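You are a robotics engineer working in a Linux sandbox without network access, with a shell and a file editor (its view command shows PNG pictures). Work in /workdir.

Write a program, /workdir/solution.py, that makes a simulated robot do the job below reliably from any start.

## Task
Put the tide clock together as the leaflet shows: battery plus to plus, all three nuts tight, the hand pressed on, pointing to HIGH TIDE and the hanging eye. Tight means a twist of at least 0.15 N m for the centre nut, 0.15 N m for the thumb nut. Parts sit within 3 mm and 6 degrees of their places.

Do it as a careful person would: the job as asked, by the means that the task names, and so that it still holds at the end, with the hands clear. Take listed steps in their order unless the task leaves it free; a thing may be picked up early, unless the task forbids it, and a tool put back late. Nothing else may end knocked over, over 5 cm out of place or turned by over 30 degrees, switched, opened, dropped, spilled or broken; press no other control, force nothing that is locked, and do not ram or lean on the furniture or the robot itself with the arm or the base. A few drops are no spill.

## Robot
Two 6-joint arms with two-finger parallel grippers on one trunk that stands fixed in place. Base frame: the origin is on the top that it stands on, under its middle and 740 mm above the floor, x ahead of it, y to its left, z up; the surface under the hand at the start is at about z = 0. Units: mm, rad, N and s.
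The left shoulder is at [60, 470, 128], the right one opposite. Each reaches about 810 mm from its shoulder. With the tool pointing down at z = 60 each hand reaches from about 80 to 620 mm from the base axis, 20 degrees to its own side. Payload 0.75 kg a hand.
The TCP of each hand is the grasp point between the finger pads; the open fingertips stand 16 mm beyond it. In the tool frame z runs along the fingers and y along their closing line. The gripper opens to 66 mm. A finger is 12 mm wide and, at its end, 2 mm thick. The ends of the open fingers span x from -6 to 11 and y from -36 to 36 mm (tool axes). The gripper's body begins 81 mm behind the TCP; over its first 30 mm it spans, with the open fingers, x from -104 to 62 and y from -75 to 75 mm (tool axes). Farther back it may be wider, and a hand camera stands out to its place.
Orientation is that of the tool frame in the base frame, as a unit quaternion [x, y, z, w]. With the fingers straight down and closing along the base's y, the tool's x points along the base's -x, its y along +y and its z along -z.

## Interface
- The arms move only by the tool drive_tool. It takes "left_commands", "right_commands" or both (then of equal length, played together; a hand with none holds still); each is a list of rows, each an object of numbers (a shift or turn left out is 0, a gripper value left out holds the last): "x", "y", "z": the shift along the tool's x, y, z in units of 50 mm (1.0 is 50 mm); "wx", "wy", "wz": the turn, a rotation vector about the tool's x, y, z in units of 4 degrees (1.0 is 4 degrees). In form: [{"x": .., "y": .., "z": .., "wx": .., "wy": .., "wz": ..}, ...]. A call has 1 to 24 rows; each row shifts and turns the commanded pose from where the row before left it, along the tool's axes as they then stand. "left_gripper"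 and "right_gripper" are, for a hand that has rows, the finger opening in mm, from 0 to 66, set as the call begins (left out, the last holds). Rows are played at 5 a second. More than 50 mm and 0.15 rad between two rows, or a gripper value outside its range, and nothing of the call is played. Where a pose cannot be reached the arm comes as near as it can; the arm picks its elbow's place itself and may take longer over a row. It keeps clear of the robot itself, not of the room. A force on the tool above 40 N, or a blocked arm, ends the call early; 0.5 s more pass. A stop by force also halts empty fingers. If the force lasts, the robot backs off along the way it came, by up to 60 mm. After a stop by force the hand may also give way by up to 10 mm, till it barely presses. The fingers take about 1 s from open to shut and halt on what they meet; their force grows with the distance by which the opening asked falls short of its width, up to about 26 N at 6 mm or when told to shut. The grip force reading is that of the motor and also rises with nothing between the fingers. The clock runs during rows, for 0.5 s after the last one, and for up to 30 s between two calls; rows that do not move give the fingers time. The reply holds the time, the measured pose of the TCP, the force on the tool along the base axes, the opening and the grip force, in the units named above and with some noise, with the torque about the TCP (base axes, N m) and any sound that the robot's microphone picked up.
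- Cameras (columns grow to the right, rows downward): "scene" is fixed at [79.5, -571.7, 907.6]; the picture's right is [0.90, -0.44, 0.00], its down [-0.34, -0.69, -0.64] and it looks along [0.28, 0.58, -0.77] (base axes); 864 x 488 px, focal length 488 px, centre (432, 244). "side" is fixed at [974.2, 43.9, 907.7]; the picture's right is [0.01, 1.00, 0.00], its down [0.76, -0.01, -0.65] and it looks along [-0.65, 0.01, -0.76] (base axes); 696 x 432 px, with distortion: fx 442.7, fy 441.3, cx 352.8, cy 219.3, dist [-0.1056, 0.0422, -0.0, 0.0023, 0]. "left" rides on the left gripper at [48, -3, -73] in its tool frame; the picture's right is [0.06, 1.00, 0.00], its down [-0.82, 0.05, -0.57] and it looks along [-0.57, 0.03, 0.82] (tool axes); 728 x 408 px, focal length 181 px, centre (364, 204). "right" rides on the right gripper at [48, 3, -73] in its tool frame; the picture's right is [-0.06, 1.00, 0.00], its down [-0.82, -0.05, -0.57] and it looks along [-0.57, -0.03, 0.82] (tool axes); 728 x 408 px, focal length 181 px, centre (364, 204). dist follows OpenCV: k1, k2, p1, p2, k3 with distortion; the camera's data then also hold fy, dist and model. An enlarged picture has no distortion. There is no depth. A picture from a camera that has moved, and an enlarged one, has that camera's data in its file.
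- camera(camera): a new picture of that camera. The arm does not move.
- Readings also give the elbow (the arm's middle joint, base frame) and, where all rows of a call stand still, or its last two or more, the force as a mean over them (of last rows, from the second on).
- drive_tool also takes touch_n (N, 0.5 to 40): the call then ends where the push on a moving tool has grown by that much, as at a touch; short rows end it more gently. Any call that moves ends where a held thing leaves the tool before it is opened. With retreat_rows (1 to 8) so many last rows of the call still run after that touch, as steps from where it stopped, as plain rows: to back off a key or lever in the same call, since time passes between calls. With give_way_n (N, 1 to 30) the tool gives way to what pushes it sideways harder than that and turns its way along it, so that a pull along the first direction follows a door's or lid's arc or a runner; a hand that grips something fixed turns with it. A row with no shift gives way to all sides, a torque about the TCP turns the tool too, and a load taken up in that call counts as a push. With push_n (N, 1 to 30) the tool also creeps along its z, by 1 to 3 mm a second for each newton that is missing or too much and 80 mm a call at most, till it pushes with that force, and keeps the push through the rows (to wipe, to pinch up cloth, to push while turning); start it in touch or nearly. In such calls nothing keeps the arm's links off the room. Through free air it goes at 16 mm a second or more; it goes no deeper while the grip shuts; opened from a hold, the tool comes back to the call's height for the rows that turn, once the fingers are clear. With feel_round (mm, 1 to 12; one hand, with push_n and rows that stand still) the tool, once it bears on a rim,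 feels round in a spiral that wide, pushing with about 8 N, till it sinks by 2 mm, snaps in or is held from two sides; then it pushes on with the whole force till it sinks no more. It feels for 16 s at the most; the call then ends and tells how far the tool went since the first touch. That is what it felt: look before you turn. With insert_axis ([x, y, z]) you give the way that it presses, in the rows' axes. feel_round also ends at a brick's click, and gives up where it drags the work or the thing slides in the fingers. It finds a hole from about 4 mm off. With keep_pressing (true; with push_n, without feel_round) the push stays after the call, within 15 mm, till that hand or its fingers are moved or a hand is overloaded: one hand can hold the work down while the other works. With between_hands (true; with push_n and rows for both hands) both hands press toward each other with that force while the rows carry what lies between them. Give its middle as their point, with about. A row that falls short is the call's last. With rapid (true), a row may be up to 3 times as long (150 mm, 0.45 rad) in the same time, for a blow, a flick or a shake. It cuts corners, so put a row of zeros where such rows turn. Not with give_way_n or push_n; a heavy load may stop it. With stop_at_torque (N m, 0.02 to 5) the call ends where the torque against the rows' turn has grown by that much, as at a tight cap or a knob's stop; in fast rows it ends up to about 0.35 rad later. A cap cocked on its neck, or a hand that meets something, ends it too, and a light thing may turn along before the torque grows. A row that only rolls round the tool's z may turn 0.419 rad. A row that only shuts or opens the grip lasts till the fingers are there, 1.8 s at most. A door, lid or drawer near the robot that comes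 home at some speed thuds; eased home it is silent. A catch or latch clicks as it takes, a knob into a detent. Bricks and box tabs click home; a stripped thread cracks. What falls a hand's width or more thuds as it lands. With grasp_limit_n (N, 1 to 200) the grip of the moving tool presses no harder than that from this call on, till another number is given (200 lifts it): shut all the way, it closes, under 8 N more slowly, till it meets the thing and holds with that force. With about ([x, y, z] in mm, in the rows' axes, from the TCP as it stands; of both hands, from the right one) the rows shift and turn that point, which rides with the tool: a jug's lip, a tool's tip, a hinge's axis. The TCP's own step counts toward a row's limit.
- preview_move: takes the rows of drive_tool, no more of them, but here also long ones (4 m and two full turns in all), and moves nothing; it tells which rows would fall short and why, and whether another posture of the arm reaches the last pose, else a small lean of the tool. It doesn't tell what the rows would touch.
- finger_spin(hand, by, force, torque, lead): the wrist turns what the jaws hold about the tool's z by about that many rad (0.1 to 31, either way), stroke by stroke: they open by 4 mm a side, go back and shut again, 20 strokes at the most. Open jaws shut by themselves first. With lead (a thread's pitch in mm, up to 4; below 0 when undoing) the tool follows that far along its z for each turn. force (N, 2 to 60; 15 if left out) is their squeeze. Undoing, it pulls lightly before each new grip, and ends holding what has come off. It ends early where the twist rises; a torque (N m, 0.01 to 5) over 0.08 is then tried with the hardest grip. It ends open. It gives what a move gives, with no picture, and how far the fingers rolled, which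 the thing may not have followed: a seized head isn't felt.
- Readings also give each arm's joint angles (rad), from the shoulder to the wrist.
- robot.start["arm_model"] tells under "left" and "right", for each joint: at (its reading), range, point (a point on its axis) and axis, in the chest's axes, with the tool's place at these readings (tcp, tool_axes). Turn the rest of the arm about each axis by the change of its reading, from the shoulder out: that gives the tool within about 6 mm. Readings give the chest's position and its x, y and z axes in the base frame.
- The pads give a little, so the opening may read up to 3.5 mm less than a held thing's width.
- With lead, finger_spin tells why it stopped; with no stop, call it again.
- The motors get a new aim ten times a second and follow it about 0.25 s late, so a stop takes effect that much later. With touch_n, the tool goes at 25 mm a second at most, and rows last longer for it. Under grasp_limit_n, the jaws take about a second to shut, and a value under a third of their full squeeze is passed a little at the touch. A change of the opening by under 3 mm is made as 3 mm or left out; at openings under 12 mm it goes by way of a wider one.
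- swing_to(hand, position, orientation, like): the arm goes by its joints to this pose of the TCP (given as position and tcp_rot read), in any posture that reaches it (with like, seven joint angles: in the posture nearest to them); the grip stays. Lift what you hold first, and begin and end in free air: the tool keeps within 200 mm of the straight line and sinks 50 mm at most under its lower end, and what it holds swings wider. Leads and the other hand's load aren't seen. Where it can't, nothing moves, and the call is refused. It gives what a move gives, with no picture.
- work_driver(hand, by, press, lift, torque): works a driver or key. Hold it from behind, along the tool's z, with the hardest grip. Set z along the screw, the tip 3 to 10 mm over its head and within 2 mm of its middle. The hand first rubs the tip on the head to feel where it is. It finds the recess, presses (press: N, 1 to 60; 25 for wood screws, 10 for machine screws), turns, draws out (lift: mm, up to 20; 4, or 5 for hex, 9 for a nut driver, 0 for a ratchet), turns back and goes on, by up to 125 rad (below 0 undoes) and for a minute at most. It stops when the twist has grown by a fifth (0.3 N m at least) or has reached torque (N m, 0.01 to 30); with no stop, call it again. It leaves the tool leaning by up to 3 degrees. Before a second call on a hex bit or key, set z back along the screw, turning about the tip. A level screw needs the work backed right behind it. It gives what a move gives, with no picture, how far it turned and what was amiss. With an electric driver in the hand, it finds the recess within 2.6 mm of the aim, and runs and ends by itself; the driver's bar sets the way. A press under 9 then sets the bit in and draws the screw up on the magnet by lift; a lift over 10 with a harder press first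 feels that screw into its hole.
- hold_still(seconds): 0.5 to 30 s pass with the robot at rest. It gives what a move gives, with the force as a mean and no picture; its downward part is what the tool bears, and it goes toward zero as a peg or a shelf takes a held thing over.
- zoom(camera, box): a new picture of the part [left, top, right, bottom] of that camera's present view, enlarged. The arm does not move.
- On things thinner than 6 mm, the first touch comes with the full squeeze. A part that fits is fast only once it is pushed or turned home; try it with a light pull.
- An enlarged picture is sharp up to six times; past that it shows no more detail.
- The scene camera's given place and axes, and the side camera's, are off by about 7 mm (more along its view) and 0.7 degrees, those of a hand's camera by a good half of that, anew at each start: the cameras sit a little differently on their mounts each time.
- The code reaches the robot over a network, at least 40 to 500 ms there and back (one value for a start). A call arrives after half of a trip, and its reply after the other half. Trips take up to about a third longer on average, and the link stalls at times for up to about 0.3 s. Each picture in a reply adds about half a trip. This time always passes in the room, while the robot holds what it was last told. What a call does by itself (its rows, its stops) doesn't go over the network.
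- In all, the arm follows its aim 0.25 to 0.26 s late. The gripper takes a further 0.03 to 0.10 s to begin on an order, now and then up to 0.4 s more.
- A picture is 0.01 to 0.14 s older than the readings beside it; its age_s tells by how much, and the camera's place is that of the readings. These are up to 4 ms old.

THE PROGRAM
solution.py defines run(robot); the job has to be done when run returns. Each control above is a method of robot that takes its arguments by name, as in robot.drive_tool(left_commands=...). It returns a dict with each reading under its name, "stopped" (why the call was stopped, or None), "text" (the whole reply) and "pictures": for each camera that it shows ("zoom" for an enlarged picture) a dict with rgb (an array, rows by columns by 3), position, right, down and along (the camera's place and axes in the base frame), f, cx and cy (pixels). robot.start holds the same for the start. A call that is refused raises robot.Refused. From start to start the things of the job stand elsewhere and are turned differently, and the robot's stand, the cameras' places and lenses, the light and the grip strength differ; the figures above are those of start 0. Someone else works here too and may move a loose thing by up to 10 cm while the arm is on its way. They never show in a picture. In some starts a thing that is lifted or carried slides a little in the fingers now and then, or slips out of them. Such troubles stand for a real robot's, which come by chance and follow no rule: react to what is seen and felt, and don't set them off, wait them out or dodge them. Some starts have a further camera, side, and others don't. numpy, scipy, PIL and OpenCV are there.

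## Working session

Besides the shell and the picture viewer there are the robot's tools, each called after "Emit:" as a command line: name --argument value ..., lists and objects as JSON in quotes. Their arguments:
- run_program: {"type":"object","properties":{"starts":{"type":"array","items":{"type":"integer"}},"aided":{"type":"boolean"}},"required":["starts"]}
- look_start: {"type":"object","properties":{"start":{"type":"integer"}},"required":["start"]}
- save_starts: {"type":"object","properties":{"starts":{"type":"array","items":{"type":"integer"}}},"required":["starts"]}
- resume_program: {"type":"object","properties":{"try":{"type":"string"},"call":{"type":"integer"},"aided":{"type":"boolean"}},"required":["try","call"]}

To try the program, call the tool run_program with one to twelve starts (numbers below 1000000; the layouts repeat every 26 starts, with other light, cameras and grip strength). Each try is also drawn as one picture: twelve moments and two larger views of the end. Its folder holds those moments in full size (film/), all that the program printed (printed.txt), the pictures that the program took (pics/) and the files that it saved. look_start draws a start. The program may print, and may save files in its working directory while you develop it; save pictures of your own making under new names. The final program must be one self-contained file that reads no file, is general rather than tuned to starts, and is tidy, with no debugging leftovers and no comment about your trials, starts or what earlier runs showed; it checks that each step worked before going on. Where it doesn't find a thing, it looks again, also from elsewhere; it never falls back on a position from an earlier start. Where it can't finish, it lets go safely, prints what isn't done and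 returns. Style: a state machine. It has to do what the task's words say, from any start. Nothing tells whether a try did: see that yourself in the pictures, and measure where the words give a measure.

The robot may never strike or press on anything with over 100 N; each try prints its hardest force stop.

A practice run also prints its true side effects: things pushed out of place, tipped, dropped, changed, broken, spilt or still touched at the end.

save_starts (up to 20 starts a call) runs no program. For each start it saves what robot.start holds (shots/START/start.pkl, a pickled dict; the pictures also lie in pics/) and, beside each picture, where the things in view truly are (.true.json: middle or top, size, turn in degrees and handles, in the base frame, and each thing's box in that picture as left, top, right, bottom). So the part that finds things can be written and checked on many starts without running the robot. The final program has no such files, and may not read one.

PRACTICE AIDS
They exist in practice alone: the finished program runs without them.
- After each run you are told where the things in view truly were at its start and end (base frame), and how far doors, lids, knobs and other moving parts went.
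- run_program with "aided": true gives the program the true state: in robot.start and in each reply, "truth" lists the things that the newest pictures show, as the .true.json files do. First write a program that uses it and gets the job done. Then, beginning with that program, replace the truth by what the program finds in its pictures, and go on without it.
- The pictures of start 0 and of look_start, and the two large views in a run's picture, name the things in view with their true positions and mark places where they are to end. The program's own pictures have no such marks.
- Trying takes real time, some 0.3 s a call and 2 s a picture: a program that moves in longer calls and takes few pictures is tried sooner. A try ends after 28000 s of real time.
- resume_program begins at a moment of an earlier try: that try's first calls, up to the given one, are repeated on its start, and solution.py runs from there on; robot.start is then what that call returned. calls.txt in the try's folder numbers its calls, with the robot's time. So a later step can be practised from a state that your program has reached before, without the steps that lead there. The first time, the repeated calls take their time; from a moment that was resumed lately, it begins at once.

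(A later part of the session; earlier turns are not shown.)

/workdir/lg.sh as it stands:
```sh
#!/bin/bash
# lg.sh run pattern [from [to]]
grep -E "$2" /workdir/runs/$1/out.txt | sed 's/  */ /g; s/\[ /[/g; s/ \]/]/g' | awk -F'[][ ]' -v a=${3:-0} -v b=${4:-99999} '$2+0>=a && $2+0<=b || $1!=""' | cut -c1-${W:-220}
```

Emit:
run_program --starts '[25,39,43,47,50,66,68,70,71,72,74,75]'

```text
start 25: the program ran to its end; ended at 1625 s after 730 calls; force stops 0; side effects: none; picture: runs/041_start25/film.png
truly, at the start (base frame, mm): tide clock back middle [305.0, 100.0, 35.0], turned -90.0 degrees; clock movement middle [253.0, 581.0, 25.0], turned -99.0 degrees; tide dial middle [385.0, 340.0, 26.0], turned -90.0 degrees; porthole rim middle [393.0, -170.0, 27.0], turned -57.0 degrees; battery middle [198.0, 308.0, 13.0], turned -2.0 degrees; centre nut middle [148.0, 33.0, 6.0], turned -158.0 degrees; clock hand middle [456.0, 349.0, 14.0], turned -15.0 degrees; thumb nut middle [440.0, -31.0, 15.0], turned -47.0 degrees; thumb nut middle [249.0, -241.0, 15.0], turned 164.0 degrees; movement board middle [335.0, 360.0, 10.0], turned -90.0 degrees; porthole board middle [352.0, -147.0, 4.0], turned -88.0 degrees; tide clock leaflet middle [600.0, 100.0, 133.0], turned -90.0 degrees; toy piano key C5 middle [832.0, -399.0, 119.0], slid to -0.0 (shut 0.0, open 8.0)
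truly, at the end (base frame, mm): tide clock back middle [303.0, 100.0, 35.0], turned -90.0 degrees; clock movement middle [304.0, 100.0, 43.0], turned -91.0 degrees; tide dial middle [295.0, 100.0, 43.0], turned -91.0 degrees; porthole rim middle [295.0, 101.0, 37.0], turned 90.0 degrees; battery middle [266.0, 100.0, 29.0], turned -90.0 degrees; centre nut middle [295.0, 100.0, 54.0], turned 20.0 degrees; clock hand middle [307.0, 100.0, 67.0], turned -90.0 degrees; thumb nut middle [295.0, 169.0, 63.0], turned 165.0 degrees; thumb nut middle [295.0, 31.0, 62.0], turned -30.0 degrees; movement board middle [335.0, 360.0, 10.0], turned -90.0 degrees; porthole board middle [352.0, -147.0, 4.0], turned -88.0 degrees
truly, parts that move: toy piano key C5 slides from 0 (shut) to 8 (open) mm: -0 at the start, -0 to -0 on the way, -0 at the end; toy piano key C5 sharp slides from 0 (shut) to 8 (open) mm: -0 at the start, -0 to -0 on the way, -0 at the end
PICK: the right arm was stopped: stopped in row 9 (right hand): the held thing left the tool; the commanded pose is now the measured one
The tide clock is put together.

start 39: the program ran to its end; ended at 1653 s after 752 calls; force stops 0; side effects: none; picture: runs/041_start39/film.png
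truly, at the start (base frame, mm): tide clock back middle [332.0, 82.0, 35.0], turned -93.0 degrees; clock movement middle [416.0, 552.0, 29.0], turned 62.0 degrees; tide dial middle [385.0, 371.0, 26.0], turned -88.0 degrees; porthole rim middle [372.0, -207.0, 27.0], turned -87.0 degrees; battery middle [215.0, 335.0, 15.0], turned -178.0 degrees; centre nut middle [314.0, -67.0, 9.0], turned -134.0 degrees; clock hand middle [389.0, 449.0, 14.0], turned 67.0 degrees; thumb nut middle [193.0, -266.0, 10.0], turned -148.0 degrees; thumb nut middle [221.0, -174.0, 15.0], turned -157.0 degrees; movement board middle [334.0, 390.0, 10.0], turned -88.0 degrees; porthole board middle [327.0, -210.0, 4.0], turned -87.0 degrees
truly, at the end (base frame, mm): tide clock back middle [326.0, 87.0, 35.0], turned -94.0 degrees; clock movement middle [327.0, 87.0, 43.0], turned -94.0 degrees; tide dial middle [318.0, 88.0, 43.0], turned -95.0 degrees; porthole rim middle [318.0, 88.0, 37.0], turned -94.0 degrees; battery middle [289.0, 90.0, 30.0], turned -94.0 degrees; centre nut middle [318.0, 88.0, 54.0], turned 67.0 degrees; clock hand middle [330.0, 87.0, 67.0], turned -93.0 degrees; thumb nut middle [322.0, 157.0, 63.0], turned 97.0 degrees; thumb nut middle [314.0, 19.0, 62.0], turned -41.0 degrees; movement board middle [334.0, 390.0, 10.0], turned -88.0 degrees; porthole board middle [327.0, -210.0, 4.0], turned -87.0 degrees
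The tide clock is put together.

start 43: the program ran to its end; ended at 2050 s after 828 calls; force stops 0; side effects: none; picture: runs/041_start43/film.png
truly, at the start (base frame, mm): tide clock back middle [334.0, 109.0, 35.0], turned -91.0 degrees; clock movement middle [281.0, 464.0, 33.0], turned -175.0 degrees; tide dial middle [395.0, 353.0, 26.0], turned -89.0 degrees; porthole rim middle [381.0, -179.0, 27.0], turned -95.0 degrees; battery middle [114.0, 283.0, 7.0], turned 178.0 degrees; centre nut middle [370.0, -37.0, 10.0], turned -81.0 degrees; clock hand middle [439.0, 246.0, 14.0], turned -68.0 degrees; thumb nut middle [213.0, -200.0, 15.0], turned -142.0 degrees; thumb nut middle [143.0, -133.0, 7.0], turned -59.0 degrees; movement board middle [344.0, 373.0, 10.0], turned -89.0 degrees; porthole board middle [337.0, -175.0, 4.0], turned -95.0 degrees
truly, at the end (base frame, mm): tide clock back middle [332.0, 107.0, 35.0], turned -91.0 degrees; clock movement middle [333.0, 107.0, 43.0], turned -91.0 degrees; tide dial middle [324.0, 106.0, 43.0], turned -90.0 degrees; porthole rim middle [324.0, 107.0, 37.0], turned -91.0 degrees; battery middle [295.0, 108.0, 29.0], turned -91.0 degrees; centre nut middle [324.0, 107.0, 54.0], turned 91.0 degrees; clock hand middle [336.0, 107.0, 67.0], turned -91.0 degrees; thumb nut middle [323.0, 38.0, 62.0], turned -15.0 degrees; thumb nut middle [326.0, 176.0, 63.0], turned 121.0 degrees; movement board middle [344.0, 373.0, 10.0], turned -89.0 degrees; porthole board middle [337.0, -175.0, 4.0], turned -95.0 degrees
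The tide clock is put together.

start 47: the program ran to its end; ended at 2000 s after 902 calls; force stops 0; side effects: none; picture: runs/041_start47/film.png
truly, at the start (base frame, mm): tide clock back middle [326.0, 90.0, 35.0], turned -94.0 degrees; clock movement middle [409.0, 258.0, 33.0], turned -48.0 degrees; tide dial middle [395.0, 360.0, 26.0], turned -91.0 degrees; porthole rim middle [338.0, -184.0, 27.0], turned -78.0 degrees; battery middle [142.0, 273.0, 7.0], turned 174.0 degrees; centre nut middle [190.0, -71.0, 10.0], turned -51.0 degrees; clock hand middle [270.0, 456.0, 14.0], turned -127.0 degrees; thumb nut middle [402.0, -93.0, 15.0], turned 92.0 degrees; thumb nut middle [210.0, -222.0, 15.0], turned 8.0 degrees; porthole board middle [294.0, -193.0, 4.0], turned -78.0 degrees; movement board middle [345.0, 381.0, 10.0], turned -91.0 degrees; toy piano key C5 middle [832.0, -399.0, 119.0], slid to -0.0 (shut 0.0, open 8.0)
truly, at the end (base frame, mm): tide clock back middle [322.0, 90.0, 35.0], turned -95.0 degrees; clock movement middle [324.0, 90.0, 43.0], turned -96.0 degrees; tide dial middle [315.0, 91.0, 43.0], turned -97.0 degrees; porthole rim middle [315.0, 92.0, 37.0], turned -95.0 degrees; battery middle [286.0, 94.0, 29.0], turned -96.0 degrees; centre nut middle [315.0, 91.0, 54.0], turned 113.0 degrees; clock hand middle [327.0, 90.0, 67.0], turned -95.0 degrees; thumb nut middle [321.0, 160.0, 63.0], turned -53.0 degrees; thumb nut middle [308.0, 22.0, 62.0], turned 103.0 degrees; movement board middle [345.0, 381.0, 10.0], turned -91.0 degrees; porthole board middle [294.0, -194.0, 4.0], turned -78.0 degrees
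truly, parts that move: toy piano key C5 slides from 0 (shut) to 8 (open) mm: -0 at the start, -0 to -0 on the way, -0 at the end; toy piano key C5 sharp slides from 0 (shut) to 8 (open) mm: -0 at the start, -0 to -0 on the way, -0 at the end; toy piano key D5 slides from 0 (shut) to 8 (open) mm: -0 at the start, -0 to -0 on the way, -0 at the end; toy piano key D5 sharp slides from 0 (shut) to 8 (open) mm: -0 at the start, -0 to -0 on the way, -0 at the end; toy piano key E5 slides from 0 (shut) to 8 (open) mm: -0 at the start, -0 to -0 on the way, -0 at the end; toy piano key F5 slides from 0 (shut) to 8 (open) mm: -0 at the start, -0 to -0 on the way, -0 at the end
The tide clock is put together.

start 50: the program ran to its end; ended at 2032 s after 867 calls; force stops 0; side effects: none; picture: runs/041_start50/film.png
truly, at the start (base frame, mm): tide clock back middle [344.0, 105.0, 35.0], turned -91.0 degrees; clock movement middle [352.0, 486.0, 33.0], turned -162.0 degrees; tide dial middle [399.0, 368.0, 26.0], turned -88.0 degrees; porthole rim middle [394.0, -210.0, 27.0], turned -19.0 degrees; battery middle [334.0, 264.0, 15.0], turned 86.0 degrees; centre nut middle [217.0, 25.0, 6.0], turned -73.0 degrees; clock hand middle [269.0, 496.0, 14.0], turned 173.0 degrees; thumb nut middle [440.0, -58.0, 15.0], turned -142.0 degrees; thumb nut middle [86.0, -114.0, 7.0], turned 168.0 degrees; movement board middle [349.0, 386.0, 10.0], turned -88.0 degrees; porthole board middle [345.0, -165.0, 4.0], turned -92.0 degrees
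truly, at the end (base frame, mm): tide clock back middle [339.0, 104.0, 35.0], turned -91.0 degrees; clock movement middle [341.0, 104.0, 43.0], turned -91.0 degrees; tide dial middle [332.0, 103.0, 43.0], turned -91.0 degrees; porthole rim middle [332.0, 104.0, 37.0], turned 89.0 degrees; battery middle [303.0, 105.0, 30.0], turned -92.0 degrees; centre nut middle [332.0, 104.0, 54.0], turned 80.0 degrees; clock hand middle [344.0, 104.0, 67.0], turned -91.0 degrees; thumb nut middle [330.0, 35.0, 62.0], turned 17.0 degrees; thumb nut middle [333.0, 173.0, 63.0], turned -24.0 degrees; movement board middle [349.0, 386.0, 10.0], turned -88.0 degrees; porthole board middle [345.0, -165.0, 4.0], turned -92.0 degrees
truly, parts that move: toy piano key C5 slides from 0 (shut) to 8 (open) mm: -0 at the start, -0 to -0 on the way, -0 at the end; toy piano key C5 sharp slides from 0 (shut) to 8 (open) mm: -0 at the start, -0 to -0 on the way, -0 at the end
PICK: the fingers missed the thumb nut
PICK: the left arm was stopped: out of reach
The tide clock is put together.

start 66: the program ran to its end; ended at 1832 s after 788 calls; force stops 0; side effects: none; picture: runs/041_start66/film.png
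truly, at the start (base frame, mm): tide clock back middle [316.0, 78.0, 35.0], turned -90.0 degrees; clock movement middle [264.0, 492.0, 33.0], turned 148.0 degrees; tide dial middle [383.0, 373.0, 26.0], turned -91.0 degrees; porthole rim middle [375.0, -106.0, 27.0], turned 95.0 degrees; battery middle [326.0, 292.0, 15.0], turned -157.0 degrees; centre nut middle [127.0, -82.0, 6.0], turned 166.0 degrees; clock hand middle [349.0, 533.0, 12.0], turned 136.0 degrees; thumb nut middle [318.0, -224.0, 15.0], turned 114.0 degrees; thumb nut middle [292.0, -271.0, 15.0], turned -163.0 degrees; movement board middle [334.0, 394.0, 10.0], turned -91.0 degrees; porthole board middle [335.0, -160.0, 4.0], turned -90.0 degrees; toy piano key C5 middle [832.0, -399.0, 119.0], slid to -0.0 (shut 0.0, open 8.0)
truly, at the end (base frame, mm): tide clock back middle [305.0, 86.0, 35.0], turned -91.0 degrees; clock movement middle [307.0, 86.0, 43.0], turned -91.0 degrees; tide dial middle [298.0, 86.0, 43.0], turned -91.0 degrees; porthole rim middle [298.0, 87.0, 37.0], turned -91.0 degrees; battery middle [269.0, 87.0, 29.0], turned -91.0 degrees; centre nut middle [298.0, 86.0, 54.0], turned -32.0 degrees; clock hand middle [310.0, 86.0, 67.0], turned -91.0 degrees; thumb nut middle [296.0, 17.0, 62.0], turned -72.0 degrees; thumb nut middle [299.0, 155.0, 63.0], turned 45.0 degrees; movement board middle [334.0, 394.0, 10.0], turned -91.0 degrees; porthole board middle [335.0, -160.0, 4.0], turned -90.0 degrees
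truly, parts that move: toy piano key C5 slides from 0 (shut) to 8 (open) mm: -0 at the start, -0 to -0 on the way, -0 at the end
The tide clock is put together.

start 68: the program ran to its end; ended at 2032 s after 934 calls; force stops 0; side effects: none; picture: runs/041_start68/film.png
truly, at the start (base frame, mm): tide clock back middle [342.0, 92.0, 35.0], turned -98.0 degrees; clock movement middle [386.0, 287.0, 33.0], turned 158.0 degrees; tide dial middle [370.0, 382.0, 26.0], turned -86.0 degrees; porthole rim middle [385.0, -114.0, 27.0], turned 26.0 degrees; battery middle [193.0, 351.0, 15.0], turned -77.0 degrees; centre nut middle [208.0, -78.0, 14.0], turned -166.0 degrees; clock hand middle [438.0, 419.0, 14.0], turned -19.0 degrees; thumb nut middle [269.0, -240.0, 15.0], turned 178.0 degrees; thumb nut middle [228.0, -273.0, 15.0], turned 73.0 degrees; movement board middle [318.0, 398.0, 10.0], turned -86.0 degrees; porthole board middle [330.0, -163.0, 4.0], turned -86.0 degrees; tide clock leaflet middle [600.0, 118.0, 133.0], turned -89.0 degrees
truly, at the end (base frame, mm): tide clock back middle [339.0, 91.0, 35.0], turned -96.0 degrees; clock movement middle [340.0, 90.0, 43.0], turned -97.0 degrees; tide dial middle [331.0, 91.0, 43.0], turned -96.0 degrees; porthole rim middle [331.0, 91.0, 37.0], turned 83.0 degrees; battery middle [302.0, 95.0, 29.0], turned -97.0 degrees; centre nut middle [331.0, 91.0, 54.0], turned 30.0 degrees; clock hand middle [343.0, 90.0, 67.0], turned -96.0 degrees; thumb nut middle [323.0, 23.0, 62.0], turned -152.0 degrees; thumb nut middle [339.0, 160.0, 63.0], turned -59.0 degrees; movement board middle [318.0, 398.0, 10.0], turned -86.0 degrees; porthole board middle [330.0, -163.0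, 4.0], turned -86.0 degrees
The tide clock is put together.

start 70: the program ran to its end; ended at 2468 s after 1008 calls; force stops 0; side effects: none; picture: runs/041_start70/film.png
truly, at the start (base frame, mm): tide clock back middle [305.0, 50.0, 35.0], turned -90.0 degrees; clock movement middle [284.0, 463.0, 30.0], turned -17.0 degrees; tide dial middle [385.0, 290.0, 26.0], turned -90.0 degrees; porthole rim middle [389.0, -243.0, 27.0], turned 115.0 degrees; battery middle [117.0, 244.0, 7.0], turned 42.0 degrees; centre nut middle [58.0, -60.0, 6.0], turned 95.0 degrees; clock hand middle [482.0, 237.0, 5.0], turned -77.0 degrees; thumb nut middle [405.0, -80.0, 7.0], turned -122.0 degrees; thumb nut middle [256.0, -200.0, 15.0], turned -49.0 degrees; tide clock leaflet middle [600.0, 50.0, 133.0], turned -90.0 degrees; porthole board middle [357.0, -249.0, 4.0], turned -90.0 degrees; movement board middle [335.0, 310.0, 10.0], turned -90.0 degrees
truly, at the end (base frame, mm): tide clock back middle [303.0, 53.0, 35.0], turned -91.0 degrees; clock movement middle [304.0, 53.0, 43.0], turned -91.0 degrees; tide dial middle [295.0, 53.0, 43.0], turned -92.0 degrees; porthole rim middle [296.0, 54.0, 37.0], turned -91.0 degrees; battery middle [266.0, 54.0, 29.0], turned -91.0 degrees; centre nut middle [295.0, 53.0, 54.0], turned 26.0 degrees; clock hand middle [307.0, 53.0, 67.0], turned -90.0 degrees; thumb nut middle [294.0, -16.0, 62.0], turned 9.0 degrees; thumb nut middle [297.0, 122.0, 63.0], turned 120.0 degrees; movement board middle [335.0, 310.0, 10.0], turned -90.0 degrees; porthole board middle [357.0, -249.0, 4.0], turned -90.0 degrees
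truly, parts that move: radio tuning knob turns from 0 (shut) to 270 (open) degrees: 0 at the start, 0 to 0 on the way, 0 at the end; radio volume knob turns from 0 (shut) to 270 (open) degrees: 0 at the start, 0 to 0 on the way, 0 at the end
PLAN_PICK: neither hand can get at the hand
PLAN_PICK: neither hand can get at the hand
PLAN_PICK: neither hand can get at the hand
PLAN_PICK: neither hand can get at the hand
PLAN_PICK: neither hand can get at the hand
PLAN_PICK: neither hand can get at the hand
PLAN_PICK: neither hand can get at the hand
PLAN_PICK: neither hand can get at the hand
PLAN_PICK: neither hand can get at the hand
PLAN_PICK: neither hand can get at the hand
PLAN_PICK: neither hand can get at the hand
The tide clock is put together.

start 71: the program ran to its end; ended at 2148 s after 935 calls; force stops 0; side effects: none; picture: runs/041_start71/film.png
truly, at the start (base frame, mm): tide clock back middle [351.0, 118.0, 35.0], turned -82.0 degrees; clock movement middle [214.0, 521.0, 33.0], turned 94.0 degrees; tide dial middle [358.0, 375.0, 26.0], turned -88.0 degrees; porthole rim middle [374.0, -129.0, 27.0], turned 74.0 degrees; battery middle [354.0, 292.0, 15.0], turned 138.0 degrees; centre nut middle [137.0, 37.0, 6.0], turned 26.0 degrees; clock hand middle [325.0, 513.0, 14.0], turned 33.0 degrees; thumb nut middle [88.0, -107.0, 7.0], turned 145.0 degrees; thumb nut middle [230.0, -170.0, 15.0], turned -97.0 degrees; movement board middle [307.0, 393.0, 10.0], turned -88.0 degrees; porthole board middle [341.0, -153.0, 4.0], turned -92.0 degrees; tide clock leaflet middle [592.0, 120.0, 133.0], turned -91.0 degrees
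truly, at the end (base frame, mm): tide clock back middle [342.0, 119.0, 35.0], turned -86.0 degrees; clock movement middle [344.0, 120.0, 43.0], turned -86.0 degrees; tide dial middle [335.0, 119.0, 43.0], turned -87.0 degrees; porthole rim middle [336.0, 119.0, 37.0], turned 94.0 degrees; battery middle [306.0, 117.0, 29.0], turned -86.0 degrees; centre nut middle [335.0, 119.0, 54.0], turned -160.0 degrees; clock hand middle [347.0, 120.0, 67.0], turned -86.0 degrees; thumb nut middle [339.0, 50.0, 62.0], turned -153.0 degrees; thumb nut middle [330.0, 187.0, 63.0], turned 74.0 degrees; movement board middle [307.0, 393.0, 10.0], turned -88.0 degrees; porthole board middle [341.0, -153.0, 4.0], turned -92.0 degrees
truly, parts that move: toy piano key C5 sharp slides from 0 (shut) to 8 (open) mm: -0 at the start, -0 to -0 on the way, -0 at the end; toy piano key C5 slides from 0 (shut) to 8 (open) mm: -0 at the start, -0 to -0 on the way, -0 at the end; toy piano key D5 slides from 0 (shut) to 8 (open) mm: -0 at the start, -0 to -0 on the way, -0 at the end; toy piano key D5 sharp slides from 0 (shut) to 8 (open) mm: -0 at the start, -0 to -0 on the way, -0 at the end; toy piano key E5 slides from 0 (shut) to 8 (open) mm: -0 at the start, -0 to -0 on the way, -0 at the end
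CARRY: the right arm was stopped: stopped in row 9 (right hand): the held thing left the tool; the commanded pose is now the measured one
The tide clock is put together.

start 72: the program ran to its end; ended at 1792 s after 778 calls; force stops 0; side effects: none; picture: runs/041_start72/film.png
truly, at the start (base frame, mm): tide clock back middle [346.0, 107.0, 35.0], turned -93.0 degrees; clock movement middle [440.0, 559.0, 25.0], turned 82.0 degrees; tide dial middle [385.0, 340.0, 26.0], turned -90.0 degrees; porthole rim middle [392.0, -139.0, 27.0], turned -126.0 degrees; battery middle [225.0, 378.0, 15.0], turned -144.0 degrees; centre nut middle [221.0, -83.0, 14.0], turned 85.0 degrees; clock hand middle [470.0, 193.0, 6.0], turned 13.0 degrees; thumb nut middle [91.0, -123.0, 7.0], turned 82.0 degrees; thumb nut middle [181.0, -300.0, 7.0], turned -65.0 degrees; porthole board middle [335.0, -160.0, 4.0], turned -90.0 degrees; tide clock leaflet middle [600.0, 100.0, 133.0], turned -90.0 degrees; movement board middle [335.0, 360.0, 10.0], turned -90.0 degrees
truly, at the end (base frame, mm): tide clock back middle [338.0, 110.0, 35.0], turned -93.0 degrees; clock movement middle [339.0, 110.0, 43.0], turned -93.0 degrees; tide dial middle [330.0, 110.0, 43.0], turned -93.0 degrees; porthole rim middle [331.0, 111.0, 37.0], turned -93.0 degrees; battery middle [301.0, 113.0, 29.0], turned -93.0 degrees; centre nut middle [330.0, 111.0, 54.0], turned -114.0 degrees; clock hand middle [342.0, 110.0, 67.0], turned -93.0 degrees; thumb nut middle [334.0, 180.0, 63.0], turned -75.0 degrees; thumb nut middle [326.0, 42.0, 62.0], turned 125.0 degrees; movement board middle [335.0, 360.0, 10.0], turned -90.0 degrees; porthole board middle [335.0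, -160.0, 4.0], turned -90.0 degrees
truly, parts that move: radio tuning knob turns from 0 (shut) to 270 (open) degrees: 0 at the start, 0 to 0 on the way, 0 at the end; radio volume knob turns from 0 (shut) to 270 (open) degrees: 0 at the start, 0 to 0 on the way, 0 at the end
PICK: the right arm was stopped: stopped in row 8 (right hand): the held thing left the tool; the commanded pose is now the measured one
PICK: the left arm was stopped: stopped in row 7 (left hand): the held thing left the tool; the commanded pose is now the measured one
The tide clock is put together.

start 74: the program ran to its end; ended at 2008 s after 813 calls; force stops 0; side effects: none; picture: runs/041_start74/film.png
truly, at the start (base frame, mm): tide clock back middle [335.0, 97.0, 35.0], turned -92.0 degrees; clock movement middle [214.0, 473.0, 33.0], turned 44.0 degrees; tide dial middle [385.0, 340.0, 26.0], turned -90.0 degrees; porthole rim middle [350.0, -161.0, 27.0], turned 32.0 degrees; battery middle [234.0, 289.0, 15.0], turned 64.0 degrees; centre nut middle [139.0, 16.0, 6.0], turned 161.0 degrees; clock hand middle [347.0, 573.0, 6.0], turned 156.0 degrees; thumb nut middle [462.0, 3.0, 7.0], turned 89.0 degrees; thumb nut middle [227.0, -229.0, 15.0], turned -91.0 degrees; movement board middle [335.0, 360.0, 10.0], turned -90.0 degrees; porthole board middle [291.0, -146.0, 4.0], turned -90.0 degrees; tide clock leaflet middle [595.0, 126.0, 133.0], turned -90.0 degrees; toy piano key C5 middle [832.0, -399.0, 119.0], slid to -0.0 (shut 0.0, open 8.0)
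truly, at the end (base frame, mm): tide clock back middle [329.0, 99.0, 35.0], turned -96.0 degrees; clock movement middle [331.0, 99.0, 43.0], turned -96.0 degrees; tide dial middle [321.0, 100.0, 43.0], turned -95.0 degrees; porthole rim middle [322.0, 100.0, 37.0], turned 84.0 degrees; battery middle [293.0, 103.0, 29.0], turned -95.0 degrees; centre nut middle [322.0, 100.0, 54.0], turned -25.0 degrees; clock hand middle [334.0, 99.0, 67.0], turned -95.0 degrees; thumb nut middle [328.0, 168.0, 63.0], turned -48.0 degrees; thumb nut middle [315.0, 31.0, 62.0], turned -19.0 degrees; movement board middle [335.0, 360.0, 10.0], turned -90.0 degrees; porthole board middle [291.0, -146.0, 4.0], turned -90.0 degrees
truly, parts that move: toy piano key C5 slides from 0 (shut) to 8 (open) mm: -0 at the start, -0 to -0 on the way, -0 at the end
The tide clock is put together.

start 75: the program ran to its end; ended at 2018 s after 889 calls; force stops 0; side effects: none; picture: runs/041_start75/film.png
truly, at the start (base frame, mm): tide clock back middle [346.0, 105.0, 35.0], turned -83.0 degrees; clock movement middle [222.0, 484.0, 33.0], turned 25.0 degrees; tide dial middle [385.0, 340.0, 26.0], turned -90.0 degrees; porthole rim middle [365.0, -208.0, 27.0], turned -78.0 degrees; battery middle [234.0, 319.0, 15.0], turned 101.0 degrees; centre nut middle [129.0, 34.0, 6.0], turned -65.0 degrees; clock hand middle [456.0, 297.0, 14.0], turned -103.0 degrees; thumb nut middle [240.0, -251.0, 15.0], turned -151.0 degrees; thumb nut middle [110.0, -132.0, 7.0], turned -167.0 degrees; movement board middle [335.0, 360.0, 10.0], turned -90.0 degrees; porthole board middle [335.0, -160.0, 4.0], turned -90.0 degrees
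truly, at the end (base frame, mm): tide clock back middle [340.0, 105.0, 35.0], turned -85.0 degrees; clock movement middle [341.0, 106.0, 43.0], turned -85.0 degrees; tide dial middle [332.0, 104.0, 43.0], turned -84.0 degrees; porthole rim middle [332.0, 105.0, 37.0], turned -85.0 degrees; battery middle [303.0, 102.0, 30.0], turned -85.0 degrees; centre nut middle [332.0, 105.0, 54.0], turned 113.0 degrees; clock hand middle [344.0, 106.0, 67.0], turned -85.0 degrees; thumb nut middle [338.0, 36.0, 62.0], turned 28.0 degrees; thumb nut middle [326.0, 173.0, 63.0], turned 13.0 degrees; movement board middle [335.0, 360.0, 10.0], turned -90.0 degrees; porthole board middle [335.0, -160.0, 4.0], turned -90.0 degrees
truly, parts that move: radio tuning knob turns from 0 (shut) to 270 (open) degrees: 0 at the start, 0 to 0 on the way, 0 at the end
PICK: the fingers missed the centre nut
The tide clock is put together.
```

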